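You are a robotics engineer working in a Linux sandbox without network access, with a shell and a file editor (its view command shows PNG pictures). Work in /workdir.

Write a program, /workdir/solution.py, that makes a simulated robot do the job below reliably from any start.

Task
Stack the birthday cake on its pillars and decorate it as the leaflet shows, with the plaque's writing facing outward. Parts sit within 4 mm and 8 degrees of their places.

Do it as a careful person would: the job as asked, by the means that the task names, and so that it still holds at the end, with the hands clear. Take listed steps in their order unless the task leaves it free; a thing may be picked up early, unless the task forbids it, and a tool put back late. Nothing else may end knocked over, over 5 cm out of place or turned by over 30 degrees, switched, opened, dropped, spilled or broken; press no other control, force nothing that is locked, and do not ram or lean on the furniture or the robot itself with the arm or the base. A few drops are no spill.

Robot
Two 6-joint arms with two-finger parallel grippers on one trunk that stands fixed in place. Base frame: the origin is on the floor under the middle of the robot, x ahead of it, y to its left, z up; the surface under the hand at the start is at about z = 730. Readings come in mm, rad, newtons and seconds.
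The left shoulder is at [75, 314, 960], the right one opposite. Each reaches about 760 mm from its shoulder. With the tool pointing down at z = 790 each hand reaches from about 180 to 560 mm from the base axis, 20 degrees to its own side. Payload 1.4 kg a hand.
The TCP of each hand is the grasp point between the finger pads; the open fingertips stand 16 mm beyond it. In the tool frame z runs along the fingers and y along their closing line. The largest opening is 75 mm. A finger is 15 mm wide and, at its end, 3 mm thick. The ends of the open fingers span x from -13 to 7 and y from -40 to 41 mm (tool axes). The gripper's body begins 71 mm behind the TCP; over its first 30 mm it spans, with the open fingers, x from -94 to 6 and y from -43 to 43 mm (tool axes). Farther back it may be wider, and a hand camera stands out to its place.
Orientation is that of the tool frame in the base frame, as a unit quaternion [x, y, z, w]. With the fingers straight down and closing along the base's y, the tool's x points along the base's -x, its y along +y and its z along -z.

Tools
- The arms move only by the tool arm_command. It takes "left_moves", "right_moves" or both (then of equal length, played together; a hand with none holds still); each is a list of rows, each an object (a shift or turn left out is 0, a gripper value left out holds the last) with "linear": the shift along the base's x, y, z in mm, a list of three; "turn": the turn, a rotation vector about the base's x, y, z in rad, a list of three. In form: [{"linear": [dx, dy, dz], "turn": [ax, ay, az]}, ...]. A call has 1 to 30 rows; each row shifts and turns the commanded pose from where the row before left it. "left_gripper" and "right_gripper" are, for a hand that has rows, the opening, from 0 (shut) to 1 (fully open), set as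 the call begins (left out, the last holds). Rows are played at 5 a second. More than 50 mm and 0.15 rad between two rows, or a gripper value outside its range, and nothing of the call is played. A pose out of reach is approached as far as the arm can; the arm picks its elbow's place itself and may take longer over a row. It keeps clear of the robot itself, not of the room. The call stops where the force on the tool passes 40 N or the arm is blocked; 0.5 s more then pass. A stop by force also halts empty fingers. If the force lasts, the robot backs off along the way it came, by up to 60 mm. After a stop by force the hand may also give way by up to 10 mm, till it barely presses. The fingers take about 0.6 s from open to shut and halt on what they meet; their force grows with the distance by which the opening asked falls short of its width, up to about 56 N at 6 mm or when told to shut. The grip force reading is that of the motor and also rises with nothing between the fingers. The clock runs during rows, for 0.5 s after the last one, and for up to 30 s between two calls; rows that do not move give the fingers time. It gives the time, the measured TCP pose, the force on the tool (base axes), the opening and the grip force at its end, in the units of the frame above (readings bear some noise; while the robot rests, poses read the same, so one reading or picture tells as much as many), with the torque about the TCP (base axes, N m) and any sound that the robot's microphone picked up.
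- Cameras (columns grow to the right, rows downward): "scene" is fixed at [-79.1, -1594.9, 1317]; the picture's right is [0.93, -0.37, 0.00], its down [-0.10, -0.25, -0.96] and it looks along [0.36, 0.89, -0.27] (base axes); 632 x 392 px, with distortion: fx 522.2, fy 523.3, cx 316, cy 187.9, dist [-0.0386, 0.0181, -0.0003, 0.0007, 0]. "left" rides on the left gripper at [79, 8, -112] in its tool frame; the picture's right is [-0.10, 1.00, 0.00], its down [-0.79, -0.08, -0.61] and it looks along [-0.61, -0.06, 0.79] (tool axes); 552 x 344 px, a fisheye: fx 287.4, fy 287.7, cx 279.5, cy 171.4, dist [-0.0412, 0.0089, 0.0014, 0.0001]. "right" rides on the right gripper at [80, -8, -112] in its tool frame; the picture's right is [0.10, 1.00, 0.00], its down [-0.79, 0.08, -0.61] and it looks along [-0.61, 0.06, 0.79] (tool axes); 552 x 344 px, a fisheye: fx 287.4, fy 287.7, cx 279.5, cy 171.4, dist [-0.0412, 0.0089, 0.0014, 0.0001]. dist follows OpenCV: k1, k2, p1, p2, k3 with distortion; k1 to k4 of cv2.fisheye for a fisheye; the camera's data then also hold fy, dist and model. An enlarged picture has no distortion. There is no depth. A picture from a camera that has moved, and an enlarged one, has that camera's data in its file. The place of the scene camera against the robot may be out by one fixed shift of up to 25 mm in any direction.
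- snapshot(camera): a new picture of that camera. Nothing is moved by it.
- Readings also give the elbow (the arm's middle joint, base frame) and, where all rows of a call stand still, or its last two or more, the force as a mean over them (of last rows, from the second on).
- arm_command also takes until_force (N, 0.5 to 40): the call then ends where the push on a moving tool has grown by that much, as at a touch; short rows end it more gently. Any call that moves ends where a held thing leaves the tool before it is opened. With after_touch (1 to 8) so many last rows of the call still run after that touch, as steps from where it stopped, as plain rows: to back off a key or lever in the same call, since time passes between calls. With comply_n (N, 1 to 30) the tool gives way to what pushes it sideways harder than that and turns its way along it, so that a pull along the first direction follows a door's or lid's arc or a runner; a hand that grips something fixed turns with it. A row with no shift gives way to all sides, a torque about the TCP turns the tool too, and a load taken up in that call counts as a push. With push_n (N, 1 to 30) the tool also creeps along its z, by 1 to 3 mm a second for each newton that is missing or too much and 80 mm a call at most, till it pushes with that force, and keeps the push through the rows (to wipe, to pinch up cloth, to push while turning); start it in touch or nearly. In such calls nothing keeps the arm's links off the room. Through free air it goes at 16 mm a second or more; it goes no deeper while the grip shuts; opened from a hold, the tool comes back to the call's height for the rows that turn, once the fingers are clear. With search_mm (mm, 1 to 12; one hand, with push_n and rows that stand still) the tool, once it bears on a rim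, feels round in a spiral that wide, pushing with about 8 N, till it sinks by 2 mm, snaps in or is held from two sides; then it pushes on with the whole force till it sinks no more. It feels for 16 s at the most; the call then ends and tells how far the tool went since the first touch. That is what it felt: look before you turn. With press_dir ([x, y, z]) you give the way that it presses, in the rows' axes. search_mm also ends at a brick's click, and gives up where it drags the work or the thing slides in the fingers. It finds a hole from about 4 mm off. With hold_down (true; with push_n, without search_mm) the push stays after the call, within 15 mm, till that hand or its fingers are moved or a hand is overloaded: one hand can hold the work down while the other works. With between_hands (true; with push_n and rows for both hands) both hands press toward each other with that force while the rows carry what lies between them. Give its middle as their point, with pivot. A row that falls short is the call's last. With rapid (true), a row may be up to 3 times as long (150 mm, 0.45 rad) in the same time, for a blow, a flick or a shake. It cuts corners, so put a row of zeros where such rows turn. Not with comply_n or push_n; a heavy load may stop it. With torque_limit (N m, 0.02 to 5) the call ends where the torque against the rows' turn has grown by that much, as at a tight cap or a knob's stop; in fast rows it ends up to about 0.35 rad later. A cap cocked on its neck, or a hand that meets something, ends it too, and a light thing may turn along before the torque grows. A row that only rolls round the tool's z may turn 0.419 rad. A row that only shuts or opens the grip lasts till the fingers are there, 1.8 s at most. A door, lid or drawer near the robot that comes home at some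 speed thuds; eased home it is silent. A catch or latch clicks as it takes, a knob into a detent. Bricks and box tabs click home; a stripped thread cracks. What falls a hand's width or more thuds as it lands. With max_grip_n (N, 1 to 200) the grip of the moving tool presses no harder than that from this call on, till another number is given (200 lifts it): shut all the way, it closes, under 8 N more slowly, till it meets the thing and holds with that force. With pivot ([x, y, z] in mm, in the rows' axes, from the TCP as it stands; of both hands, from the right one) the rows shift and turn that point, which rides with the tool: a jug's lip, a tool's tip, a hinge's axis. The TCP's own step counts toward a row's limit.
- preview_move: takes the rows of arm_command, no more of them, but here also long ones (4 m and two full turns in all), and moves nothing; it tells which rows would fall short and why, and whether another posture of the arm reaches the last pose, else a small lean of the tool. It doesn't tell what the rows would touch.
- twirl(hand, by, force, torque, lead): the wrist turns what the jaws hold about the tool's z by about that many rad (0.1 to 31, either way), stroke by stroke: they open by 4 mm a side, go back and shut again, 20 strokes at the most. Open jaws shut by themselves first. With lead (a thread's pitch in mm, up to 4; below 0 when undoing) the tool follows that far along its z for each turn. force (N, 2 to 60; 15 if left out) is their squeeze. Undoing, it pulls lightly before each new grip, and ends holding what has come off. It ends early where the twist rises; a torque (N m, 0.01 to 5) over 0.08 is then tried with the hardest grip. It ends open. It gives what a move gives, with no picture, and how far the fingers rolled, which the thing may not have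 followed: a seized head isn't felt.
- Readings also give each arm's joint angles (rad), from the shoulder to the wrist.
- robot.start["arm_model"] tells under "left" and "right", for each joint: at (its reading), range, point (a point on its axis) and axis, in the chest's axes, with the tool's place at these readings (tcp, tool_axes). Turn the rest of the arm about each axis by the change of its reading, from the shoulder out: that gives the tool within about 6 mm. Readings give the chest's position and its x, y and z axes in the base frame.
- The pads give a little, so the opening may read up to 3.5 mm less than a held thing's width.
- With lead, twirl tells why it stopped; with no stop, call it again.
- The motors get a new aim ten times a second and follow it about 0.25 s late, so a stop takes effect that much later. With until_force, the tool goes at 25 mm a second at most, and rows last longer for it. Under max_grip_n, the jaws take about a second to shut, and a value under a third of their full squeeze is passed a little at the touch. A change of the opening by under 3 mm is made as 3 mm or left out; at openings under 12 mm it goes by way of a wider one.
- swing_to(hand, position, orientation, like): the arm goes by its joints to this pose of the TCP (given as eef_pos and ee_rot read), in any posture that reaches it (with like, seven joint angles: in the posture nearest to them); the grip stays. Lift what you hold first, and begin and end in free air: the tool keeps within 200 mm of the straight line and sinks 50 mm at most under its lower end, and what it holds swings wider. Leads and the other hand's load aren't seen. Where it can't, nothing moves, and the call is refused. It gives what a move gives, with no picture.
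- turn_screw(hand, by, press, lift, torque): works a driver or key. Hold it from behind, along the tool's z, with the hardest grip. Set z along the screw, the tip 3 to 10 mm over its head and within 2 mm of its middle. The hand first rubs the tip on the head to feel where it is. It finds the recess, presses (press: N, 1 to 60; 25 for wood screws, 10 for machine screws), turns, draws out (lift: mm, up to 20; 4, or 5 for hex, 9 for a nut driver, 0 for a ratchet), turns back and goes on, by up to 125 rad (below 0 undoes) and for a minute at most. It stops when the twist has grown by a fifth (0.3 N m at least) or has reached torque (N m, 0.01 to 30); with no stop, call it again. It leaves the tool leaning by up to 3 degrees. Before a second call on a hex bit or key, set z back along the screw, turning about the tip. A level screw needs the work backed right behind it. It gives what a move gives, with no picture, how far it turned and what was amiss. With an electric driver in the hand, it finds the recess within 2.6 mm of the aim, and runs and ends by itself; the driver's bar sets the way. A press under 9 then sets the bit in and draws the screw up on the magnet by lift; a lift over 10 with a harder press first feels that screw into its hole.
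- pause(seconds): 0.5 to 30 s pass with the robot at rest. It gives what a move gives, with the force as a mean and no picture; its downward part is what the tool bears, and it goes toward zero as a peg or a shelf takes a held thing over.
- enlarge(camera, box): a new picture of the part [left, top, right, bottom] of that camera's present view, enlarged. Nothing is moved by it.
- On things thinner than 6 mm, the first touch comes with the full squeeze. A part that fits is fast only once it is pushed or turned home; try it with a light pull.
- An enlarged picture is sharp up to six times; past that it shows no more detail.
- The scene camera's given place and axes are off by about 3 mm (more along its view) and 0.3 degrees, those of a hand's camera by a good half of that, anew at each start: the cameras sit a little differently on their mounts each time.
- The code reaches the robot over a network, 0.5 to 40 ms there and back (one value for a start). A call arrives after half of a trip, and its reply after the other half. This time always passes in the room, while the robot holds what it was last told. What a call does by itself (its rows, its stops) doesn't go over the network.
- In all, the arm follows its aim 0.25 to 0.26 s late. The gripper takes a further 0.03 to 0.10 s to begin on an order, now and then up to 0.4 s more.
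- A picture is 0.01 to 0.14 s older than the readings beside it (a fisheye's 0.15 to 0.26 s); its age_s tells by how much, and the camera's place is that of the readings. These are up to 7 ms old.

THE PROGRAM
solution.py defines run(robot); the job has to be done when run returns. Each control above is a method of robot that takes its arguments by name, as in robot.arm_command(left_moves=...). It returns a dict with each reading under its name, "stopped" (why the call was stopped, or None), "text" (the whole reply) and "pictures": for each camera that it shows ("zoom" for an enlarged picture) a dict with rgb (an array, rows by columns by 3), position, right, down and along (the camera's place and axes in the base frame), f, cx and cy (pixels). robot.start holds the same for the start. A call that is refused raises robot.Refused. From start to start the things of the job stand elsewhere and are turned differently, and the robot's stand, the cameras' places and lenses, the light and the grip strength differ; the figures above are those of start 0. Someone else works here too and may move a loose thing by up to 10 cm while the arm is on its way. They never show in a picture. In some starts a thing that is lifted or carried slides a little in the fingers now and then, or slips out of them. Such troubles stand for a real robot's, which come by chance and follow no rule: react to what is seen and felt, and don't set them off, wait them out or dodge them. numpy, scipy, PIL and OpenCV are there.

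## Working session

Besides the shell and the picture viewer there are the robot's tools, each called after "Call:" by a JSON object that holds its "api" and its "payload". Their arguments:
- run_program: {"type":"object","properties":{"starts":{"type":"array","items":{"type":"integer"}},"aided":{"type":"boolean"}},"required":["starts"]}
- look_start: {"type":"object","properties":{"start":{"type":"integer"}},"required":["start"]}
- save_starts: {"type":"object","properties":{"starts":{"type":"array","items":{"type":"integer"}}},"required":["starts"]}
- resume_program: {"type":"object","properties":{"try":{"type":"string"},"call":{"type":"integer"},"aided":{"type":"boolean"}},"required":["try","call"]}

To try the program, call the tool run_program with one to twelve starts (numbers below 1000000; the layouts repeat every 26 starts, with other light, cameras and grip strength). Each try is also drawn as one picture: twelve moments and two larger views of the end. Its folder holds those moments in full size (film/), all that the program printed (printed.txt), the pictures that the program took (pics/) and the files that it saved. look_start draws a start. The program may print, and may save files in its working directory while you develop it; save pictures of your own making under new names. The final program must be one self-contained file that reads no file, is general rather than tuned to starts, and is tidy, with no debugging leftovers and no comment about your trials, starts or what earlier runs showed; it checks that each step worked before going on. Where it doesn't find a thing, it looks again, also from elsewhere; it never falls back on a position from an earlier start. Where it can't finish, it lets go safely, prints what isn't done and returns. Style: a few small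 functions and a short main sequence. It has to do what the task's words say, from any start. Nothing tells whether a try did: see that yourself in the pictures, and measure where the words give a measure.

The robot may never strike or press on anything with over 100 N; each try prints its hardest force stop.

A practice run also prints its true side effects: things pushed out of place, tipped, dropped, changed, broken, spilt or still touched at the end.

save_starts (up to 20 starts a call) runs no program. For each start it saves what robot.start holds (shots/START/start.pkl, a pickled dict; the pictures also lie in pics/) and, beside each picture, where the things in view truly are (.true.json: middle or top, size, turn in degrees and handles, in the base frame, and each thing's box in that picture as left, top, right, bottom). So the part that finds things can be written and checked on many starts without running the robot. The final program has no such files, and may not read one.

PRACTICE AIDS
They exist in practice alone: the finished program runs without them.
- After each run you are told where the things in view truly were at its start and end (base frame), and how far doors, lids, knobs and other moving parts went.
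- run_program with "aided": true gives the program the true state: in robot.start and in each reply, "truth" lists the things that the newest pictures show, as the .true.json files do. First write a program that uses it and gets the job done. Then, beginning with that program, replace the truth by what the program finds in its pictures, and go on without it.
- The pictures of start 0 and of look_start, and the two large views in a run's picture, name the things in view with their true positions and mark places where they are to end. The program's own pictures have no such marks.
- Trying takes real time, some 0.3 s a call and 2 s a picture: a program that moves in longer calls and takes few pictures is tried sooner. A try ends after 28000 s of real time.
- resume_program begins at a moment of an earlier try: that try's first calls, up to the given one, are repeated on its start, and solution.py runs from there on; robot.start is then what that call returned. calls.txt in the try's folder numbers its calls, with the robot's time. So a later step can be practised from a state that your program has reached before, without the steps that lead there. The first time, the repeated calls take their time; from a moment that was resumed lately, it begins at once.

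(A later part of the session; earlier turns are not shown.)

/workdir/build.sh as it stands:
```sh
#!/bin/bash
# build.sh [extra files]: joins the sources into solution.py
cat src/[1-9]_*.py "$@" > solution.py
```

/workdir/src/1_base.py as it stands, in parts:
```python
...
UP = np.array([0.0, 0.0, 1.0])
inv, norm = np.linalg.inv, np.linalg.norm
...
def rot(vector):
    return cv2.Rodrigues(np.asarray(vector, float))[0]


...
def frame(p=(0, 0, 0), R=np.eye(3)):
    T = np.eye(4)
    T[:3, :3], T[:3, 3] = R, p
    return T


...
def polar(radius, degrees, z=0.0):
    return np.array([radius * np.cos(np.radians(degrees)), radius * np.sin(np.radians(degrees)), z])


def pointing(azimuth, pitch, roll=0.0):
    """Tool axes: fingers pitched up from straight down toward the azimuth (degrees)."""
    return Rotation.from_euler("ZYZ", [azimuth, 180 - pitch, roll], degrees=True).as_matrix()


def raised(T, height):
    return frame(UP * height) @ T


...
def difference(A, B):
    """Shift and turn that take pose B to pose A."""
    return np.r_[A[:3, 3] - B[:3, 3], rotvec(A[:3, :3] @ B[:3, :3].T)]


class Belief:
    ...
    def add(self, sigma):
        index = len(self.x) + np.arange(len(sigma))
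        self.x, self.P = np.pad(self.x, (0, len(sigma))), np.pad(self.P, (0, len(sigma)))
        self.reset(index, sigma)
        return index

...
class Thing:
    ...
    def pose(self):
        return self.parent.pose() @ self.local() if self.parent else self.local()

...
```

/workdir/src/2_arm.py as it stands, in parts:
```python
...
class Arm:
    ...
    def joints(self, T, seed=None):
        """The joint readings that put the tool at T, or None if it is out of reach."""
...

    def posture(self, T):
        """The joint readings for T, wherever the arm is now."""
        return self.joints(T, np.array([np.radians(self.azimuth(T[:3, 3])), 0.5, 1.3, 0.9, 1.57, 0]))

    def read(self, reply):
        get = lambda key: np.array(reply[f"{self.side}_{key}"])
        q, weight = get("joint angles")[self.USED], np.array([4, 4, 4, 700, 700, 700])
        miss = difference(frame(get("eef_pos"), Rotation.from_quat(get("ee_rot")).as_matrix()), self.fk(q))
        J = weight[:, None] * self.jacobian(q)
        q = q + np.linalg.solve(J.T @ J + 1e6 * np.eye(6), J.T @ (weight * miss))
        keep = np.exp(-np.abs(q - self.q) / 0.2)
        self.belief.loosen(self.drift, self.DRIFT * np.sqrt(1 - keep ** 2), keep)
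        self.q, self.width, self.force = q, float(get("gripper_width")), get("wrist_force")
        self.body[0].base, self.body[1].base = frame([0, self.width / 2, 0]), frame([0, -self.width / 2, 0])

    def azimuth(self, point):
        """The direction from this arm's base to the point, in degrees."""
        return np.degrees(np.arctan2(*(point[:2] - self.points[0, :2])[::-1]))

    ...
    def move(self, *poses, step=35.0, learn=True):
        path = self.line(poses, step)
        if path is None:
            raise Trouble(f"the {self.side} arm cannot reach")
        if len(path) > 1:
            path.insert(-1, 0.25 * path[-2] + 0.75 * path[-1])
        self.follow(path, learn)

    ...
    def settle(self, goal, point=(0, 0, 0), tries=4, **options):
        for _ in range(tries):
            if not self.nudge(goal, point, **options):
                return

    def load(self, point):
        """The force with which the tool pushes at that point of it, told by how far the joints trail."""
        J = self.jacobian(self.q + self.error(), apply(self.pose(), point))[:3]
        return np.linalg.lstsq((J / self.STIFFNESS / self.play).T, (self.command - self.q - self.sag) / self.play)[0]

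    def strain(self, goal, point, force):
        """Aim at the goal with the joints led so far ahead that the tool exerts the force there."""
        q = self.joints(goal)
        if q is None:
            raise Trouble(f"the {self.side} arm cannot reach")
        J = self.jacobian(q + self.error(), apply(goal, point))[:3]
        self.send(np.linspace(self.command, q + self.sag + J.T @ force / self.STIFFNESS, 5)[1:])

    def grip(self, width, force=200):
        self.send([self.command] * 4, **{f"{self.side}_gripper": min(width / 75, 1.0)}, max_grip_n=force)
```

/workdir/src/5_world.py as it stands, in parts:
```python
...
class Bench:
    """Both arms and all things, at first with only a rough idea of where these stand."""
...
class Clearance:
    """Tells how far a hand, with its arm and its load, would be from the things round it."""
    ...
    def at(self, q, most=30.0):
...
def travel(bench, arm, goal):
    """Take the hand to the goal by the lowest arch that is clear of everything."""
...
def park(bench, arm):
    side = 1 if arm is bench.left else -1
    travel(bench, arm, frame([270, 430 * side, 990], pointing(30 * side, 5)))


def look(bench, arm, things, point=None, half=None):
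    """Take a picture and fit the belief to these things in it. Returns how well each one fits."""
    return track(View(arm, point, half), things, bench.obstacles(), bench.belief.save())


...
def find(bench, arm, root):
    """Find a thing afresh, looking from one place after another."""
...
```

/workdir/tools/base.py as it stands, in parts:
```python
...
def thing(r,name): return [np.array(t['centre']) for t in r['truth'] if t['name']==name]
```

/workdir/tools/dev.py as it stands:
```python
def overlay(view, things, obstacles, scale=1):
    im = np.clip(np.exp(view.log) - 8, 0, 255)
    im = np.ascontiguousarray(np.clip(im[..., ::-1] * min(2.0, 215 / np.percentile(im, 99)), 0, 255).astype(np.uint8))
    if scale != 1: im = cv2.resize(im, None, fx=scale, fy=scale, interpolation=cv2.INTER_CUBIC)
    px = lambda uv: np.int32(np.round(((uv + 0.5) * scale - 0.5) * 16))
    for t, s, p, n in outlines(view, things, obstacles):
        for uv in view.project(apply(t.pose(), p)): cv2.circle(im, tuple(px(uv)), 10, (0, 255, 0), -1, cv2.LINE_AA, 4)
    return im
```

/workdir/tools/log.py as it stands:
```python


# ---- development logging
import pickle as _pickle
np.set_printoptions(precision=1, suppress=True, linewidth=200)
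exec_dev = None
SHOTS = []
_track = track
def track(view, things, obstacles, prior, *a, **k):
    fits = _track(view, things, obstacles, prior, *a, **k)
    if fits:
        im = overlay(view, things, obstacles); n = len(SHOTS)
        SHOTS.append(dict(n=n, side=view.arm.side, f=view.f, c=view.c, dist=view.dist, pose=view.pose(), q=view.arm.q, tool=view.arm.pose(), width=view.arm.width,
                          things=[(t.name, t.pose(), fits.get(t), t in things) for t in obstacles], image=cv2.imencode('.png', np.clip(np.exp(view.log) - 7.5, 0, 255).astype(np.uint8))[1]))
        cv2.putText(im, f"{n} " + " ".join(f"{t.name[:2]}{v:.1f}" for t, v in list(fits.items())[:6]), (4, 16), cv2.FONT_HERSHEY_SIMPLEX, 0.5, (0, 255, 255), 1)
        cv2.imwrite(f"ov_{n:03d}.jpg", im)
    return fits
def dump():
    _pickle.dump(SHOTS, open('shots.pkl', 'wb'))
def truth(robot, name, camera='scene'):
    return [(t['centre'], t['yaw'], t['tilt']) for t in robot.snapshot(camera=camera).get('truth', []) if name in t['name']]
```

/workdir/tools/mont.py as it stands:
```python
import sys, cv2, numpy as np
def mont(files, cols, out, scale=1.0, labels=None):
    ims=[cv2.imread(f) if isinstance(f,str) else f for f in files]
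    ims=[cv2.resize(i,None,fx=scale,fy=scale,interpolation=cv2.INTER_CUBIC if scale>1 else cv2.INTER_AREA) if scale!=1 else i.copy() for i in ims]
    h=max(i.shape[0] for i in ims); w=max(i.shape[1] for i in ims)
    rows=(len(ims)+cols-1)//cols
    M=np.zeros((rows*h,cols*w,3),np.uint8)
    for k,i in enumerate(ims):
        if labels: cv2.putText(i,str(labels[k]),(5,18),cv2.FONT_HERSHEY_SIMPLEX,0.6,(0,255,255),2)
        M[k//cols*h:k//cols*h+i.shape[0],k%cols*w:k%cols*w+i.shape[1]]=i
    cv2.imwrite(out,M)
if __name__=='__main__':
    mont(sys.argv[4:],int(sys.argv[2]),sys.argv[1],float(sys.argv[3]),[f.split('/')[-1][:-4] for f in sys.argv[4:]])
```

```bash
cd /workdir; python3 tools/mont.py /tmp/m.png 3 0.9 runs/018_start33/ov_00{3,4,5,6,7,8}.jpg runs/018_start33/ov_0{10,20,22}.jpg; python3 -c "
import cv2; print(cv2.imread('/tmp/m.png').shape)"
```

```text
(1491, 1491, 3)
```

View /tmp/m.png

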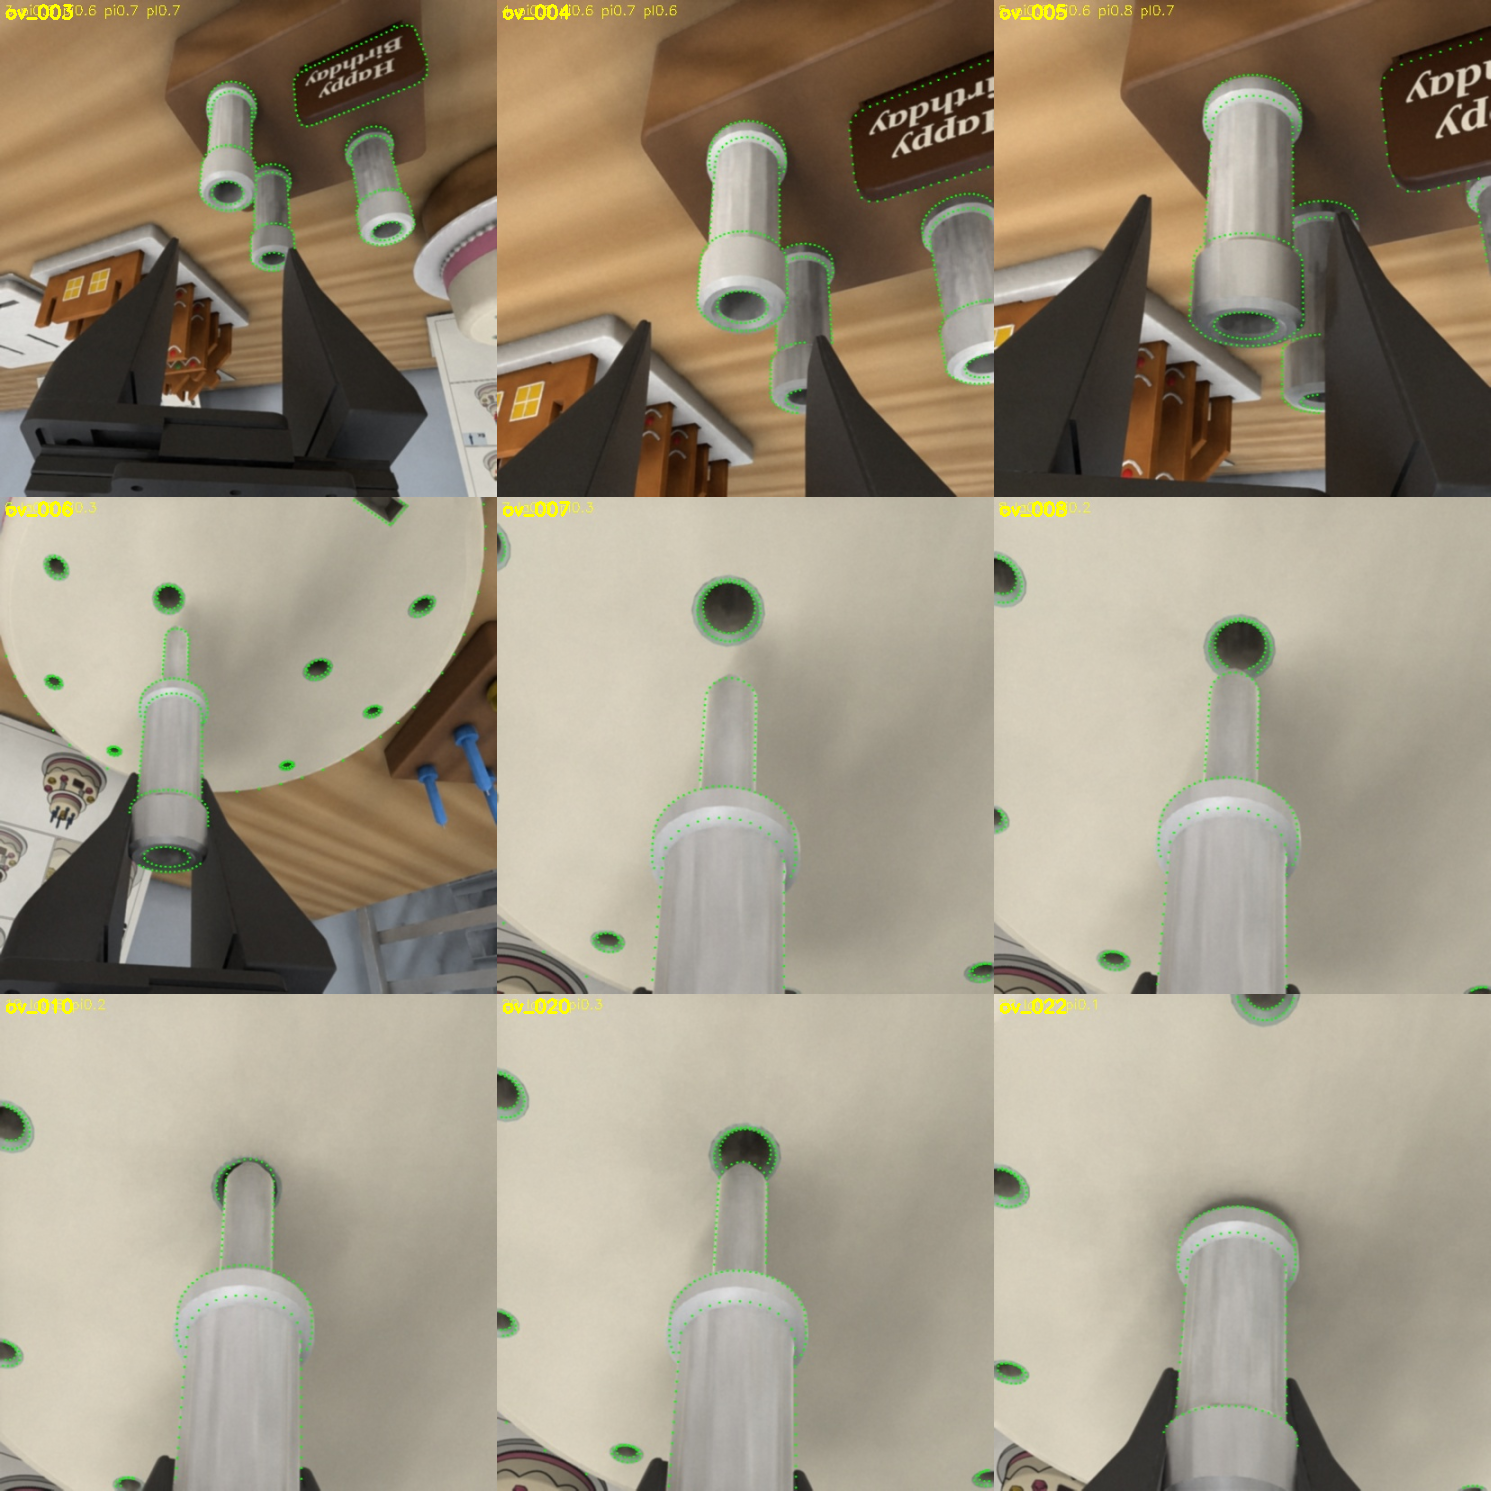

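```bash
cd /workdir; cat tools/tab.py; cat tools/replay.py tools/off.py; python3 tools/tab.py; cat /tmp/t4.py
```

```text
import json,pickle,numpy as np
for s in range(26):
    th={}
    for c in ('scene','right','left'):
        for t in json.load(open(f'shots/{s}/pics/000_{c}.true.json'))['things']:
            th[(t['name'],tuple(t['centre']))]=t
    d=pickle.load(open(f'shots/{s}/start.pkl','rb'))
    out=f"{s:2d} "
    names={}
    for (n,c),t in th.items(): names.setdefault(n,[]).append(t)
    for n in names:
        if 'rose' in n or 'candle' in n: out+=f" {n[:4]}x{len(names[n])}"
    for n in names:
        if not('rose' in n or 'candle' in n):
            for t in names[n]: out+=f" | {n[:6]} {[int(v) for v in t['centre']]} {t['yaw']:.0f}"
    print(out, 'L',np.round(d['left_eef_pos']),'R',np.round(d['right_eef_pos']), 'cam',np.round(d['pictures']['scene']['position']),round(d['pictures']['scene']['f']))
exec(open('tools/off.py').read())
class Stub:
    Refused=KeyError
    def __init__(s,start): s.start=start
    def swing_to(s,**k): return s.start
def mkview(arm,sh):
    r={f'{arm.side}_joint angles':np.insert(sh['q'],2,0),f'{arm.side}_eef_pos':arm.fk(sh['q'])[:3,3],f'{arm.side}_ee_rot':Rotation.from_matrix(arm.fk(sh['q'])[:3,:3]).as_quat(),f'{arm.side}_gripper_width':sh['width'],f'{arm.side}_wrist_force':np.zeros(3)}
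    arm.read(r); v=View.__new__(View); v.arm=arm; v.take(sh['picture']); return v
import pickle,time,sys,glob,json
exec(''.join(open(f).read() for f in sorted(glob.glob('src/[1-4]_*.py'))+['tools/dev.py']))
sys.path.insert(0,'tools'); from mont import mont
np.set_printoptions(precision=2,suppress=True,linewidth=200)
def load(path,B):
    j=json.load(open(path+'.json')); j['rgb']=cv2.imread(path+'.png')[...,::-1]
    if 'dist' in j: j['dist']=np.array(j['dist'])
    class A: belief=B; q=None; body=[]; camera=Thing(B,'cam').put(None,np.eye(4),[0]*6); fk=staticmethod(lambda q:np.eye(4))
    v=View.__new__(View); v.arm=A; v.take(j); return v
def guess(v,uv0,z0,uv1,z1):
    """upright thing whose axis points z0,z1 are at those pixels"""
    from scipy.optimize import least_squares
    f=lambda p:np.r_[v.project(p+UP*z0)-uv0,v.project(p+UP*z1)-uv1]
    return least_squares(f,apply(v.pose(),[0,0,150])).x
 0  pinkx4 yellx4 bluex5 | large  [571, -36, 775] -96 | small  [558, -297, 807] -95 | gold c [484, 226, 765] -78 L [232. 500. 977.] R [ 287. -424. 1003.] cam [  -79. -1595.  1317.] 522
 1  pinkx4 yellx4 bluex5 | large  [588, -30, 775] -93 | small  [442, -281, 807] -89 | gold c [509, 232, 765] -102 L [238. 492. 979.] R [ 282. -429.  977.] cam [-398.  982. 1167.] 522
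 2  pinkx4 yellx4 bluex5 | large  [587, -20, 775] -89 | small  [552, -265, 807] -90 | gold c [504, 217, 765] -88 L [235. 496. 978.] R [ 261.  -89. 1021.] cam [ -139. -1070.  1417.] 522
 3  pinkx4 yellx4 bluex5 | large  [610, -39, 775] -87 | small  [564, -293, 807] -94 | gold c [557, 224, 765] -91 L [ 234.  491. 1021.] R [ 317. -105.  981.] cam [ 339. -953. 1167.] 478
 4  pinkx4 yellx4 bluex5 | large  [604, -46, 775] -89 | small  [551, -301, 807] -90 | gold c [506, 207, 765] -72 L [234. 494. 977.] R [ 286. -427.  977.] cam [ 319. -869. 1232.] 474
 5  pinkx4 yellx4 bluex5 | large  [603, -34, 775] -95 | small  [535, -290, 807] -90 | gold c [529, 261, 765] -88 L [ 225.  492. 1028.] R [267. -45. 981.] cam [ 293. -980. 1212.] 488
 6  pinkx4 yellx4 bluex5 | large  [617, -34, 775] -93 | small  [500, -295, 807] -93 | gold c [471, 228, 765] -101 L [234. 495. 978.] R [ 283. -427.  976.] cam [ -192. -1119.  1284.] 522
 7  pinkx4 yellx4 bluex5 | large  [566, -34, 775] -84 | small  [550, -293, 807] -87 | gold c [519, 237, 765] -62 L [229. 502. 977.] R [ 286. -421.  978.] cam [-157.  720. 1113.] 522
 8  pinkx4 yellx4 bluex5 | large  [590, -30, 775] -86 | small  [526, -300, 807] -88 | gold c [497, 236, 765] -103 L [235. 491. 977.] R [265. -52. 981.] cam [ -45. -865. 1087.] 522
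 9  pinkx4 yellx4 bluex5 | large  [591, -44, 775] -88 | small  [535, -290, 807] -90 | gold c [496, 218, 765] -108 L [238. 486. 977.] R [ 280. -434.  977.] cam [ -365. -2083.  1282.] 522
10  pinkx4 yellx4 bluex5 | large  [582, -37, 775] -88 | small  [597, -290, 807] -96 | gold c [550, 218, 765] -78 L [233. 499. 978.] R [ 265.  -68. 1005.] cam [ 221. -883. 1181.] 470
11  pinkx4 yellx4 bluex5 | large  [569, -39, 775] -91 | small  [525, -292, 807] -88 | gold c [547, 227, 765] -83 L [350. 263. 979.] R [ 283. -431.  976.] cam [ 234. -557. 1696.] 325
12  pinkx4 yellx4 bluex5 | large  [630, -40, 775] -94 | small  [558, -297, 807] -93 | gold c [527, 219, 765] -101 L [241. 487. 976.] R [259. -79. 981.] cam [ 197. -905. 1340.] 440
13  pinkx4 yellx4 bluex5 | large  [642, 8, 775] -90 | small  [554, -243, 807] -87 | gold c [460, 271, 765] -113 L [222. 504. 978.] R [263. -74. 982.] cam [ 353. -892. 1327.] 465
14  pinkx4 yellx4 bluex5 | large  [604, -24, 775] -90 | small  [464, -289, 807] -95 | gold c [529, 252, 765] -96 L [ 225.  492. 1030.] R [ 290. -422.  976.] cam [ 331. -967. 1233.] 470
15  pinkx4 yellx4 bluex5 | large  [604, -35, 775] -85 | small  [527, -297, 807] -91 | gold c [569, 252, 765] -75 L [232. 500. 977.] R [ 317. -100.  980.] cam [  78. -869. 1268.] 473
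16  pinkx4 yellx4 bluex5 | large  [633, -30, 775] -89 | small  [580, -296, 807] -90 | gold c [544, 220, 765] -84 L [ 232.  491. 1025.] R [ 285. -428.  978.] cam [ 182.  363. 2202.] 522
17  pinkx4 yellx4 bluex5 | large  [585, -43, 775] -88 | small  [528, -294, 807] -86 | gold c [518, 195, 765] -88 L [ 243.  483. 1028.] R [ 314. -110.  980.] cam [ 213. -979. 1147.] 512
18  pinkx4 yellx4 bluex5 | large  [586, -26, 775] -87 | small  [416, -292, 807] -94 | gold c [506, 259, 765] -67 L [ 228.  498. 1025.] R [263. -68. 980.] cam [  69. -931. 1092.] 522
19  pinkx4 yellx4 bluex5 | large  [616, -25, 775] -87 | small  [581, -278, 807] -87 | gold c [496, 253, 765] -87 L [221. 499. 979.] R [ 289. -420.  977.] cam [ -188. -1517.  1409.] 522
20  pinkx4 yellx4 bluex5 | large  [636, -35, 775] -84 | small  [535, -292, 807] -88 | gold c [508, 248, 765] -96 L [ 232.  493. 1007.] R [265. -71. 980.] cam [ -28. -850. 1183.] 522
21  pinkx4 yellx4 bluex5 | large  [613, 25, 775] -90 | small  [561, -234, 807] -86 | gold c [451, 276, 765] -110 L [ 322.  282. 1004.] R [ 267.  -56. 1001.] cam [  95.  813. 1113.] 480
22  pinkx4 yellx4 bluex5 | large  [646, 15, 775] -85 | small  [511, -252, 807] -90 | gold c [492, 264, 765] -88 L [220. 504. 982.] R [267. -63. 986.] cam [  68. -822. 1283.] 522
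23  pinkx4 yellx4 bluex5 | large  [571, 24, 775] -92 | small  [594, -242, 807] -93 | gold c [467, 268, 765] -93 L [212. 512. 977.] R [ 296. -402.  977.] cam [-100. 1180. 1237.] 522
24  pinkx4 yellx4 bluex5 | large  [671, -29, 775] -91 | small  [513, -284, 807] -95 | gold c [513, 233, 765] -68 L [235. 494. 977.] R [266. -60. 982.] cam [  226. -1279.  1343.] 522
25  pinkx4 yellx4 bluex5 | large  [601, 6, 775] -87 | small  [603, -249, 807] -90 | gold c [507, 288, 765] -82 L [216. 508. 978.] R [ 270.  -44. 1004.] cam [ 413. -984. 1086.] 522
exec(open('tools/replay.py').read())
ims=[];labs=[]
for s in map(int,sys.argv[1:]):
    d=pickle.load(open(f'runs/014_start{s}/shots.pkl','rb')); B=Belief(); A={k:Arm(Stub(d['start']),k,B) for k in ('left','right')}
    cake=Thing(B,'cake',*large_tier()).put(None,frame([610,-10,820]),[60,60,0.3,0,0,0.15])
    tier=Thing(B,'tier',*small_tier()).put(None,frame([520,-270,844]),[60,60,0.5,0,0,0.15])
    tray=Thing(B,'tray').put(None,frame([510,290,762]),[60,60,0.5,0,0,0.3]); block=Thing(B,'block').put(None,frame([500,-450,779]),[80,60,0.5,0,0,0.3])
    S=[.3,.3,.2,.008,.008,0.01]; P,Y=rose('pink'),rose('yellow'); C=candle()
    dec=[Thing(B,'d',*m).put(tray,frame([50.7*(i-1),52*(2-j),-0.5]),S) for i,row in enumerate([[P,Y,P,Y,Y],[P,Y,P,crown(),C],[C]*5]) for j,m in enumerate(row)]
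    pil=[Thing(B,'p',*pillar()).put(block,frame(p),S) for p in ((-28,-30,0),(28,30,0),(28,-30,0))]+[Thing(B,'q',*plaque()).put(block,frame([-28,30,2]),S)]
    G={'cake':(cake,[cake],0.28),'tier':(tier,[tier],0.28),'tray':(tray,dec,0.63),'block':(block,pil,0.63)}
    stand=Thing(B,'stand',[Solid(lathe([(-59,62),(-114,62)]))]).put(tier,np.eye(4),[0]*6)
    tray.solids=[Solid(box([-76,76],[-130,130],[0,-32]))]; block.solids=[Solid(box([-56,56],[-58,58],[0,-50]))]
    out=''
    for sh in d['shots']:
        arm=A[sh['side']]; v=mkview(arm,sh); root,group,swing=G[sh['tag']]; t0=time.time()
        prior=B.save(); mk=landmarks(v,group); res=[]; obst=[root]+[g for g in group if g is not root]+arm.body+[stand]
        for M in search(v,mk,root.pose()[:3,3],150,swing):
            B.restore(prior); m=align(v,mk,prior,M); f=track(v,group,obst,prior) if m>0.4 else {}
            res.append((m,np.mean(list(f.values()) or [0]),B.save()))
            B.restore(prior)
            if m>0.6 and res[-1][1]>0.5: break
        best=max(res,key=lambda r:r[0]+r[1]); B.restore(best[2])
        print(s,sh['tag'],sh['side'],' '.join(f'{r[0]:.2f}/{r[1]:.2f}' for r in res),root.pose()[:2,3].round(),np.degrees(rotvec(root.pose()[:3,:3])[2]).round(),f'{time.time()-t0:.1f}s')
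        ims.append(overlay(v,group,obst,1.5)[:330,130:700]); labs.append(f"{s} {sh['tag']}")
    tr={t['name']:t for t in d['start']['truth']}
    print('   end',cake.pose()[:2,3].round(),tr['large cake tier']['centre'][:2],tier.pose()[:2,3].round(),tr['small cake tier']['centre'][:2],(B.x[A['left'].offset]*1000).round(),(B.x[A['right'].offset]*1000).round())
mont([i for i,l in zip(ims,labs)][:15],3,'view/m1.png',1,labs[:15])
```

```bash
cd /workdir; cat > tools/offb.py <<'EOF'
import pickle,time,sys,glob,json
exec(''.join(open(f).read() for f in sorted(glob.glob('src/[1-8]_*.py'))+['tools/dev.py']))
sys.path.insert(0,'tools'); from mont import mont
np.set_printoptions(precision=2,suppress=True,linewidth=200)
class Stub:
    Refused=KeyError
    def __init__(s,start): s.start=start
    def swing_to(s,**k): return s.start
def layout(s):
    """bench with the true layout"""
    d=pickle.load(open(f'shots/{s}/start.pkl','rb')); b=Bench(Stub(d)); th={}
    for c in ('scene','right','left'):
        for t in json.load(open(f'shots/{s}/pics/000_{c}.true.json'))['things']: th[t['name']]=t
    def put(thing,name,z,local=(0,0,0)):
        t=th[name]; R=rot(UP*np.radians(t['yaw']+90)); thing.put(None,frame(np.r_[t['centre'][:2],z]-R@local,R),[0]*6); b.found.add(thing)
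    put(b.cake,'large cake tier',820); put(b.stand,'small cake tier',785); put(b.tray,'gold crown',761.5,(0,-52,0))
    return b
EOF
cat > /tmp/t.py <<'EOF'
exec(open('tools/offb.py').read())
b=layout(0); print(b.left.range.T, b.left.zero); print(b.left.points, b.left.axes, b.left.rest)
for s in range(26):
    b=layout(s); L=b.left; c=b.tier.pose()[:3,3]; room=Clearance(b,L,30,but=[b.tier,b.stand]); out=''
    for roll in (90,-90):
      out+=' |'
      for da in (-30,-20,-10,0,10,20,30):
        az=L.azimuth(c)+da; T=frame(c+polar(-86,az,-57),pointing(az,90,roll))
        q=L.joints(T,np.array([np.radians(L.azimuth(c)),1.0,1.3,-0.9,1.57,np.radians(-roll)]))
        out+=('     .   ' if q is None else f' {room.at(q,60):3.0f}/{q[2]:.1f}/{q[3]:.1f}'.replace('-0.','-.'))
    print(s,out)
print(q)
EOF
python3 /tmp/t.py
```

```text
[[-2.58 -1.54  0.03 -1.54  0.03 -2.06]
 [ 3.02  2.06  3.05  1.54  3.11  2.06]] [-0.74  0.09  1.74  1.31  1.58 -0.73]
[[  59.9  300.2  919. ]
 [  74.6  313.7  959.9]
 [  92.2  329.9 1222.8]
 [ 277.5  500.8 1216.9]
 [ 306.3  527.4 1142.7]
 [ 276.9  500.8 1107.6]] [[ 0.    0.   -1.  ]
 [-0.68  0.74  0.  ]
 [-0.68  0.74  0.  ]
 [-0.68  0.74  0.  ]
 [ 0.74  0.68 -0.  ]
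 [ 0.01 -0.    1.  ]] [[ -1.    -0.02  -0.01 231.7 ]
 [ -0.02   1.     0.   500.5 ]
 [  0.01   0.    -1.   977.  ]
 [  0.     0.     0.     1.  ]]
0  | -38/1.0/-1.0 -27/1.1/-1.1 -27/1.2/-1.1 -27/1.1/-1.1 -10/1.0/-1.0  -8/0.6/-.8     .    |     .    -58/0.6/-.8 -39/1.0/-1.0 -27/1.1/-1.1  -7/1.2/-1.1   1/1.1/-1.1  12/1.0/-1.0
1  | -27/1.6/-1.4 -25/1.7/-1.4   9/1.7/-1.5  11/1.7/-1.4 -12/1.6/-1.4 -30/1.4/-1.2 -44/1.1/-1.1 | -37/1.1/-1.1 -11/1.4/-1.2   0/1.6/-1.4  12/1.7/-1.4  12/1.7/-1.5  11/1.7/-1.4 -12/1.6/-1.4
2  | -32/1.2/-1.1 -27/1.3/-1.2 -27/1.4/-1.2 -27/1.3/-1.2   6/1.2/-1.1  12/1.0/-1.0 -20/0.5/-.7 | -58/0.5/-.7 -45/1.0/-1.0 -31/1.2/-1.1 -25/1.3/-1.2  -3/1.4/-1.2   7/1.3/-1.2  12/1.2/-1.1
3  | -27/1.0/-1.0 -27/1.1/-1.1 -27/1.2/-1.1 -20/1.1/-1.1  12/1.0/-1.0  -6/0.6/-.8     .    |     .    -39/0.6/-.8 -27/1.0/-1.0 -13/1.1/-1.1   0/1.2/-1.1  12/1.1/-1.1  12/1.0/-1.0
4  | -27/1.0/-1.0 -27/1.1/-1.1 -27/1.2/-1.1 -17/1.1/-1.1  12/1.0/-1.0 -11/0.7/-.8     .    |     .    -39/0.7/-.8 -27/1.0/-1.0 -11/1.1/-1.1   0/1.2/-1.1  12/1.1/-1.1  12/1.0/-1.0
5  | -27/1.1/-1.1 -27/1.3/-1.2 -27/1.3/-1.2  -4/1.3/-1.2   2/1.2/-1.1   3/0.9/-.9     .    |     .    -39/0.9/-.9 -25/1.2/-1.1  -3/1.3/-1.2   5/1.3/-1.2   3/1.3/-1.2   3/1.1/-1.1
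6  | -27/1.3/-1.2 -27/1.4/-1.2  -4/1.4/-1.3  12/1.4/-1.2   5/1.3/-1.2 -12/1.1/-1.0 -26/0.7/-.8 | -39/0.7/-.8 -21/1.1/-1.0   0/1.3/-1.2  12/1.4/-1.2  12/1.4/-1.3  12/1.4/-1.2   4/1.3/-1.2
7  | -38/1.0/-1.0 -27/1.2/-1.1 -27/1.2/-1.1 -27/1.2/-1.1  -9/1.1/-1.0  -9/0.8/-.9     .    |     .    -58/0.8/-.9 -38/1.1/-1.0 -27/1.2/-1.1  -7/1.2/-1.1   0/1.2/-1.1  12/1.0/-1.0
8  | -27/1.1/-1.1 -27/1.3/-1.2 -27/1.3/-1.2  -7/1.3/-1.2   6/1.1/-1.1  -1/0.9/-.9     .    |     .    -39/0.9/-.9 -22/1.1/-1.1  -0/1.3/-1.2   9/1.3/-1.2   7/1.3/-1.2   6/1.1/-1.1
9  | -27/1.1/-1.1 -27/1.3/-1.2 -27/1.3/-1.2 -19/1.3/-1.2  12/1.2/-1.1   3/0.9/-.9     .    |     .    -38/0.9/-.9 -27/1.2/-1.1 -15/1.3/-1.2   0/1.3/-1.2  12/1.3/-1.2  12/1.2/-1.1
10  | -52/0.7/-.8 -32/0.9/-1.0 -27/1.0/-1.0 -27/0.9/-1.0 -27/0.7/-.8     .        .    |     .        .    -51/0.7/-.8 -31/0.9/-1.0 -21/1.0/-1.0   0/0.9/-1.0  10/0.7/-.8
11  | -34/1.2/-1.1 -27/1.3/-1.2 -27/1.4/-1.2 -27/1.3/-1.2   6/1.2/-1.1  -1/1.0/-1.0     .    |     .    -51/1.0/-1.0 -34/1.2/-1.1 -21/1.3/-1.2   0/1.4/-1.2  11/1.3/-1.2  12/1.2/-1.1
12  | -27/1.0/-1.0 -27/1.1/-1.1 -27/1.2/-1.1   2/1.1/-1.1  12/1.0/-1.0  -8/0.6/-.8     .    |     .    -37/0.6/-.8 -22/1.0/-1.0   0/1.1/-1.1  11/1.2/-1.1  12/1.1/-1.1  12/1.0/-1.0
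13  | -27/1.3/-1.2 -27/1.4/-1.3 -12/1.5/-1.3  12/1.4/-1.3  12/1.3/-1.2  12/1.1/-1.1 -12/0.8/-.9 | -39/0.8/-.9 -27/1.1/-1.1  -6/1.3/-1.2   1/1.4/-1.3  12/1.5/-1.3  12/1.4/-1.3  12/1.3/-1.2
14  | -27/1.4/-1.3 -24/1.6/-1.4   9/1.6/-1.4  12/1.6/-1.4  -0/1.5/-1.3 -18/1.3/-1.2 -31/1.0/-1.0 | -37/1.0/-1.0  -8/1.3/-1.2   3/1.5/-1.3  12/1.6/-1.4  12/1.6/-1.4  12/1.6/-1.4  -1/1.4/-1.3
15  | -27/1.1/-1.1 -27/1.3/-1.2 -27/1.3/-1.2   1/1.3/-1.2  12/1.2/-1.1  -1/0.9/-.9     .    |     .    -38/0.9/-.9 -20/1.2/-1.1   0/1.3/-1.2  12/1.3/-1.2  12/1.3/-1.2  12/1.1/-1.1
16  | -27/0.8/-.9 -27/1.0/-1.0 -27/1.1/-1.0  -6/1.0/-1.0  12/0.8/-.9     .        .    |     .        .    -22/0.8/-.9  -1/1.0/-1.0   7/1.1/-1.0  12/1.0/-1.0  12/0.8/-.9
17  | -27/1.2/-1.1 -27/1.3/-1.2 -27/1.3/-1.2 -19/1.3/-1.2  12/1.2/-1.1   0/0.9/-1.0     .    |     .    -38/0.9/-1.0 -27/1.2/-1.1 -13/1.3/-1.2   0/1.3/-1.2  12/1.3/-1.2  12/1.2/-1.1
18  | -27/1.6/-1.4  -8/1.7/-1.4  12/1.7/-1.5  -2/1.7/-1.4 -21/1.6/-1.4 -37/1.4/-1.3 -52/1.2/-1.1 | -28/1.2/-1.1   0/1.4/-1.3  12/1.6/-1.4  12/1.7/-1.4  12/1.7/-1.5  -2/1.7/-1.4 -21/1.6/-1.4
19  | -27/1.0/-1.0 -27/1.1/-1.1 -27/1.2/-1.1 -24/1.1/-1.1  12/1.0/-1.0   1/0.6/-.8     .    |     .    -42/0.6/-.8 -29/1.0/-1.0 -18/1.1/-1.1   0/1.2/-1.1  12/1.1/-1.1  12/1.0/-1.0
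20  | -27/1.1/-1.1 -27/1.3/-1.2 -11/1.3/-1.2  12/1.3/-1.2  12/1.1/-1.1   3/0.9/-.9     .    |     .    -22/0.9/-.9  -3/1.1/-1.1   6/1.3/-1.2  12/1.3/-1.2  12/1.3/-1.2  12/1.1/-1.1
21  | -27/1.3/-1.2 -27/1.4/-1.3 -27/1.5/-1.3  -3/1.5/-1.3  12/1.3/-1.2  12/1.1/-1.1  -9/0.8/-.9 | -58/0.8/-.9 -39/1.1/-1.1 -24/1.3/-1.2  -1/1.5/-1.3   7/1.5/-1.3  12/1.4/-1.3  12/1.3/-1.2
22  | -27/1.5/-1.3 -10/1.6/-1.4  12/1.6/-1.4  12/1.6/-1.4   6/1.5/-1.3   4/1.3/-1.2 -17/1.0/-1.0 | -26/1.0/-1.0   0/1.3/-1.2  12/1.5/-1.3  12/1.6/-1.4  12/1.6/-1.4  12/1.6/-1.4   6/1.5/-1.3
23  | -49/1.1/-1.1 -27/1.3/-1.2 -27/1.3/-1.2 -27/1.3/-1.2 -19/1.1/-1.1  12/0.9/-.9     .    |     .    -58/0.9/-.9 -48/1.1/-1.1 -27/1.3/-1.2 -11/1.3/-1.2   0/1.3/-1.2  12/1.1/-1.1
24  | -27/1.3/-1.2   1/1.4/-1.2  12/1.4/-1.3   8/1.4/-1.3  10/1.3/-1.2  -6/1.1/-1.0 -21/0.7/-.8 | -11/0.7/-.8   0/1.1/-1.0  12/1.3/-1.2  12/1.4/-1.3  12/1.4/-1.3   7/1.4/-1.2  10/1.3/-1.2
25  | -39/1.0/-1.0 -27/1.2/-1.1 -27/1.2/-1.1 -27/1.2/-1.1  -7/1.0/-1.0  12/0.7/-.8     .    |     .    -58/0.7/-.8 -39/1.0/-1.0 -27/1.2/-1.1  -8/1.2/-1.1   0/1.2/-1.1  12/1.0/-1.0
[ 0.95  1.56  1.02 -1.01  2.26  1.57]
```

```bash
cd /workdir; python3 - <<'EOF'
import re
s=open('src/2_arm.py').read()
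old=s[s.index('    def posture(self, T):'):s.index('    def read(self, reply):')]
new='''    def posture(self, T):
        """The joint readings for T, wherever the arm is now."""
        tilt = np.arccos(-T[2, 2])
        roll = np.arctan2(T[2, 1], -T[2, 0]) if tilt > 1.2 else 0
        return self.joints(T, np.array([np.radians(self.azimuth(T[:3, 3])), 0.6 + tilt / 4, 1.3, 1.2 - 1.4 * tilt, 1.57, -roll]))

'''
open('src/2_arm.py','w').write(s.replace(old,new))
EOF
cat > /tmp/t.py <<'EOF'
exec(open('tools/offb.py').read())
b=layout(0); L=b.left
for roll in (90,-90):
    T=frame([480,-220,787],pointing(-30,90,roll)); print(L.posture(T), T[2,:3])
b.found={b.room}
room=Clearance(b,L,4)
print('min d_L of cake centre for placing, by tool azimuth')
for y in (-90,-60,-30,0):
  for roll in (90,-90):
    out=f'{y} {roll}'
    for az in range(-70,1,10):
        for x in range(400,700,5):
            c=np.array([x,y,885.]); q=L.posture(frame(c+polar(-86,az),pointing(az,90,roll)))
            if q is not None and q[3]>-1.46 and room.at(q)>5: out+=f'  {az}:{x}/{norm(c[:2]-[60,300]):.0f}'; break
    print(out)
for p in (35,40,45,50,55,60):
    print(p,[ (z,max(d for d in range(400,760,4) if (q:=L.posture(frame([60+d,300,z],pointing(0,p)))) is not None and q[2]>0.55), min(d for d in range(200,760,4) if (q:=L.posture(frame([60+d,300,z],pointing(0,p)))) is not None)) for z in (795,870,930,1010)])
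EOF
python3 /tmp/t.py
```

```text
[ 1.08  1.56  1.02 -1.01  2.13 -1.57] [-0.  1.  0.]
[ 0.93  1.44  1.34 -1.21  1.98  1.57] [-0. -1.  0.]
min d_L of cake centre for placing, by tool azimuth
-90 90  -70:540/618  -60:565/638  -50:575/646  -40:570/642  -30:550/626  -20:500/588  -10:500/588  0:495/584
-90 -90  -70:470/566  -60:510/595  -50:540/618  -40:565/638  -30:575/646  -20:570/642  -10:550/626  0:500/588
-60 90  -70:555/612  -60:580/632  -50:595/645  -40:595/645  -30:580/632  -20:545/604  -10:500/569  0:495/565
-60 -90  -70:480/553  -60:520/584  -50:555/612  -40:580/632  -30:595/645  -20:595/645  -10:580/632  0:540/600
-30 90  -70:565/603  -60:590/624  -50:610/641  -40:615/646  -30:610/641  -20:580/616  -10:525/570  0:495/546
-30 -90  -70:490/542  -60:530/574  -50:565/603  -40:595/629  -30:610/641  -20:615/646  -10:605/637  0:580/616
0 90  -70:570/592  -60:600/618  -50:625/640  -40:635/649  -30:630/644  -20:610/626  -10:565/587  0:500/533
0 -90  -70:495/528  -60:535/562  -50:570/592  -40:605/622  -30:625/640  -20:635/649  -10:630/644  0:610/626
35 [(795, 628, 288), (870, 612, 236), (930, 592, 200), (1010, 552, 200)]
40 [(795, 648, 308), (870, 632, 264), (930, 616, 200), (1010, 576, 200)]
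45 [(795, 664, 328), (870, 656, 292), (930, 636, 200), (1010, 600, 200)]
50 [(795, 684, 348), (870, 676, 320), (930, 660, 248), (1010, 624, 200)]
55 [(795, 700, 368), (870, 692, 344), (930, 680, 288), (1010, 648, 200)]
60 [(795, 712, 380), (870, 708, 368), (930, 696, 324), (1010, 668, 200)]
```

```bash
cd /workdir; cat > /tmp/plate.py <<'EOF'
def run(robot):
  try:
    bench=Bench(robot); L,R=bench.left,bench.right; tier=bench.tier
    park(bench,L)
    find(bench,R,bench.cake); find(bench,R,bench.stand)
    c=tier.pose()[:3,3]
    travel(bench,R,frame([300,-430,1000],pointing(35,25)))
    look(bench,R,[tier],c-UP*40,130)
    az=L.azimuth(c)+15
    pose=lambda gap: frame(tier.pose()[:3,3]+polar(-86-gap,az,-57.25),pointing(az,90,-90))
    L.grip(28)
    L.move(frame([400,100,1050],pointing(-30,50,-45)), raised(pose(50),200))
    look(bench,L,[tier,bench.cake])
    L.move(raised(pose(50),40),step=20); look(bench,L,[tier,bench.cake]); 
    L.move(pose(45),step=10); look(bench,L,[tier],c-UP*40,100)
    L.move(pose(22),step=6); look(bench,L,[tier],c-UP*40,100); print(difference(L.pose(),pose(0)))
    L.move(pose(5),step=6); look(bench,L,[tier],c-UP*40,100); print(difference(L.pose(),pose(0)))
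    L.settle(pose(0),tries=3,weight=(1,1,1,40,40,15)); look(bench,L,[tier],c-UP*40,100); print(difference(L.pose(),pose(0))[:3],np.degrees(difference(L.pose(),pose(0))[3:]))
    robot.enlarge(camera='left',box=[180,70,400,260]); look(bench,R,[tier],c-UP*40,130)
    print('before',truth(robot,'small','right'))
    L.grip(0); L.grip(0); print('width',L.width)
    print('gripped',truth(robot,'small','right'))
    T0=L.pose(); pt=np.array([0,0,86.])
    for F in np.arange(1,11,1.):
        L.strain(raised(T0,15),pt,UP*F); d=difference(L.pose(),T0); print(F,d[:3],np.degrees(d[3:]),L.load(pt),L.force,L.width)
        if d[2]>12: break
    print('lifted',truth(robot,'small','right'))
    L.strain(raised(T0,30),pt,UP*F); d=difference(L.pose(),T0); print(F,d[:3],np.degrees(d[3:]),L.load(pt),L.force,L.width)
    print('lifted',truth(robot,'small','right'))
    robot.enlarge(camera='left',box=[150,20,430,300]); look(bench,R,[bench.cake],c-UP*40,130); robot.pause(seconds=15)
    print('later',truth(robot,'small','right'))
    L.strain(raised(T0,5),pt,UP*F*0.7); L.strain(T0,pt,UP*0); L.grip(28); L.move(pose(40),step=10)
    print('end',truth(robot,'small','right'))
  finally: dump()
EOF
./build.sh tools/dev.py tools/log.py /tmp/plate.py
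```

```text
(no output)
```

Call:
{"api": "run_program", "payload": {"starts": [50,48], "aided": true}}

```text
start 50: the program ran to its end; ended at 69 s after 44 calls; force stops 0; side effects: none; picture: runs/019_start50/film.png
truly, at the start (base frame, mm): large cake tier middle [671.0, -29.0, 775.0], turned -91.0 degrees; small cake tier middle [513.0, -284.0, 807.0], turned -95.0 degrees; pink sugar rose middle [407.0, 359.0, 760.0], turned -68.0 degrees; yellow sugar rose middle [426.0, 310.0, 760.0], turned -68.0 degrees; pink sugar rose middle [446.0, 262.0, 760.0], turned -68.0 degrees; yellow sugar rose middle [465.0, 214.0, 760.0], turned -68.0 degrees; yellow sugar rose middle [485.0, 165.0, 760.0], turned -68.0 degrees; pink sugar rose middle [454.0, 378.0, 760.0], turned -68.0 degrees; yellow sugar rose middle [474.0, 329.0, 760.0], turned -68.0 degrees; pink sugar rose middle [493.0, 281.0, 760.0], turned -68.0 degrees; gold crown middle [513.0, 233.0, 765.0], turned -68.0 degrees; blue candle middle [532.0, 184.0, 782.0], turned -68.0 degrees; blue candle middle [502.0, 396.0, 782.0], turned -68.0 degrees; blue candle middle [521.0, 348.0, 782.0], turned -68.0 degrees; blue candle middle [541.0, 300.0, 782.0], turned -68.0 degrees; blue candle middle [560.0, 252.0, 782.0], turned -68.0 degrees
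truly, at the end (base frame, mm): large cake tier middle [671.0, -29.0, 775.0], turned -91.0 degrees; small cake tier middle [528.0, -298.0, 807.0], turned -96.0 degrees; pink sugar rose middle [407.0, 359.0, 760.0], turned -68.0 degrees; yellow sugar rose middle [426.0, 310.0, 760.0], turned -68.0 degrees; pink sugar rose middle [446.0, 262.0, 760.0], turned -68.0 degrees; yellow sugar rose middle [465.0, 214.0, 760.0], turned -68.0 degrees; yellow sugar rose middle [485.0, 165.0, 760.0], turned -68.0 degrees; pink sugar rose middle [454.0, 378.0, 760.0], turned -68.0 degrees; yellow sugar rose middle [474.0, 329.0, 760.0], turned -68.0 degrees; pink sugar rose middle [493.0, 281.0, 760.0], turned -68.0 degrees; gold crown middle [513.0, 233.0, 765.0], turned -68.0 degrees; blue candle middle [532.0, 184.0, 782.0], turned -68.0 degrees; blue candle middle [502.0, 396.0, 782.0], turned -68.0 degrees; blue candle middle [521.0, 348.0, 782.0], turned -68.0 degrees; blue candle middle [541.0, 300.0, 782.0], turned -68.0 degrees; blue candle middle [560.0, 252.0, 782.0], turned -68.0 degrees
[-21.4  11.6   6.9  -0.   -0.   -0. ]
[-6.9  0.4  6.9 -0.   0.  -0. ]
[ 0.5 -3.5  5.9] [-0.2 -0.   0.3]
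before [([528.0, -298.0, 807.0], -96.0, 0)]
width 0.0
gripped [([528.0, -298.0, 807.0], -96.0, 0)]
1.0 [-0.7  0.6  4.3] [ 0.1 -0.2  0.2] [-0.5  0.4  0.7] [ 1.3 -2.9 -2.9] 0.0
2.0 [ 0.6  0.7 12.9] [-1.  -1.1  0.3] [-0.1 -0.1  1.1] [ 0.5 -1.1 -1.7] 0.0
lifted [([528.0, -298.0, 807.0], -96.0, 0)]
2.0 [ 0.4  1.2 20.9] [-0.7 -0.9  0.4] [-0.5  0.3  1.1] [ 2.  -3.3 -4.3] 0.0
lifted [([528.0, -298.0, 807.0], -96.0, 0)]
later [([528.0, -298.0, 807.0], -96.0, 0)]
end [([528.0, -298.0, 807.0], -96.0, 0)]

start 48: the program crashed; ended at 38 s after 20 calls; force stops 0; side effects: none; picture: runs/019_start48/film.png
truly, at the start (base frame, mm): large cake tier middle [646.0, 15.0, 775.0], turned -85.0 degrees; small cake tier middle [511.0, -252.0, 807.0], turned -90.0 degrees; pink sugar rose middle [435.0, 418.0, 760.0], turned -88.0 degrees; yellow sugar rose middle [437.0, 366.0, 760.0], turned -88.0 degrees; pink sugar rose middle [439.0, 314.0, 760.0], turned -88.0 degrees; yellow sugar rose middle [441.0, 262.0, 760.0], turned -88.0 degrees; yellow sugar rose middle [443.0, 210.0, 760.0], turned -88.0 degrees; pink sugar rose middle [486.0, 420.0, 760.0], turned -88.0 degrees; yellow sugar rose middle [488.0, 368.0, 760.0], turned -88.0 degrees; pink sugar rose middle [490.0, 316.0, 760.0], turned -88.0 degrees; gold crown middle [492.0, 264.0, 765.0], turned -88.0 degrees; blue candle middle [494.0, 212.0, 782.0], turned -88.0 degrees; blue candle middle [537.0, 421.0, 782.0], turned -88.0 degrees; blue candle middle [539.0, 370.0, 782.0], turned -88.0 degrees; blue candle middle [541.0, 318.0, 782.0], turned -88.0 degrees; blue candle middle [543.0, 266.0, 782.0], turned -88.0 degrees
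truly, at the end (base frame, mm): large cake tier middle [646.0, 15.0, 775.0], turned -85.0 degrees; small cake tier middle [511.0, -252.0, 807.0], turned -90.0 degrees; pink sugar rose middle [435.0, 418.0, 760.0], turned -88.0 degrees; yellow sugar rose middle [437.0, 366.0, 760.0], turned -88.0 degrees; pink sugar rose middle [439.0, 314.0, 760.0], turned -88.0 degrees; yellow sugar rose middle [441.0, 262.0, 760.0], turned -88.0 degrees; yellow sugar rose middle [443.0, 210.0, 760.0], turned -88.0 degrees; pink sugar rose middle [486.0, 420.0, 760.0], turned -88.0 degrees; yellow sugar rose middle [488.0, 368.0, 760.0], turned -88.0 degrees; pink sugar rose middle [490.0, 316.0, 760.0], turned -88.0 degrees; gold crown middle [492.0, 264.0, 765.0], turned -88.0 degrees; blue candle middle [494.0, 212.0, 782.0], turned -88.0 degrees; blue candle middle [537.0, 421.0, 782.0], turned -88.0 degrees; blue candle middle [539.0, 370.0, 782.0], turned -88.0 degrees; blue candle middle [541.0, 318.0, 782.0], turned -88.0 degrees; blue candle middle [543.0, 266.0, 782.0], turned -88.0 degrees
Traceback (most recent call last):
  File "solution.py", line 981, in run
    L.move(raised(pose(50),40),step=20); look(bench,L,[tier,bench.cake]);
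    ~~~~~~^^^^^^^^^^^^^^^^^^^^^^^^^^^^^
  File "solution.py", line 334, in move
    raise Trouble(f"the {self.side} arm cannot reach")
<run_path>.Trouble: the left arm cannot reach
```

```bash
cd /workdir; ls runs/019_start50 runs/019_start50/pics; python3 tools/mont.py /tmp/m.png 3 0.9 runs/019_start50/ov_00{2,4,5,6,7,8,9}.jpg runs/019_start50/film/*0[89]*.png
```

```text
runs/019_start50:
calls.txt
film
film.png
ov_000.jpg
ov_001.jpg
ov_002.jpg
ov_003.jpg
ov_004.jpg
ov_005.jpg
ov_006.jpg
ov_007.jpg
ov_008.jpg
ov_009.jpg
ov_010.jpg
pics
printed.txt
shots.pkl
solution.py

runs/019_start50/pics:
000_left.json
000_left.png
000_right.json
000_right.png
000_scene.json
000_scene.png
006_right.json
006_right.png
008_right.json
008_right.png
011_zoom.json
011_zoom.png
015_left.json
015_left.png
017_left.json
017_left.png
020_zoom.json
020_zoom.png
022_zoom.json
022_zoom.png
024_zoom.json
024_zoom.png
029_zoom.json
029_zoom.png
030_zoom.json
030_zoom.png
031_zoom.json
031_zoom.png
032_right.json
032_right.png
036_right.json
036_right.png
039_right.json
039_right.png
042_right.json
042_right.png
043_zoom.json
043_zoom.png
044_zoom.json
044_zoom.png
047_right.json
047_right.png
053_right.json
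053_right.png
```

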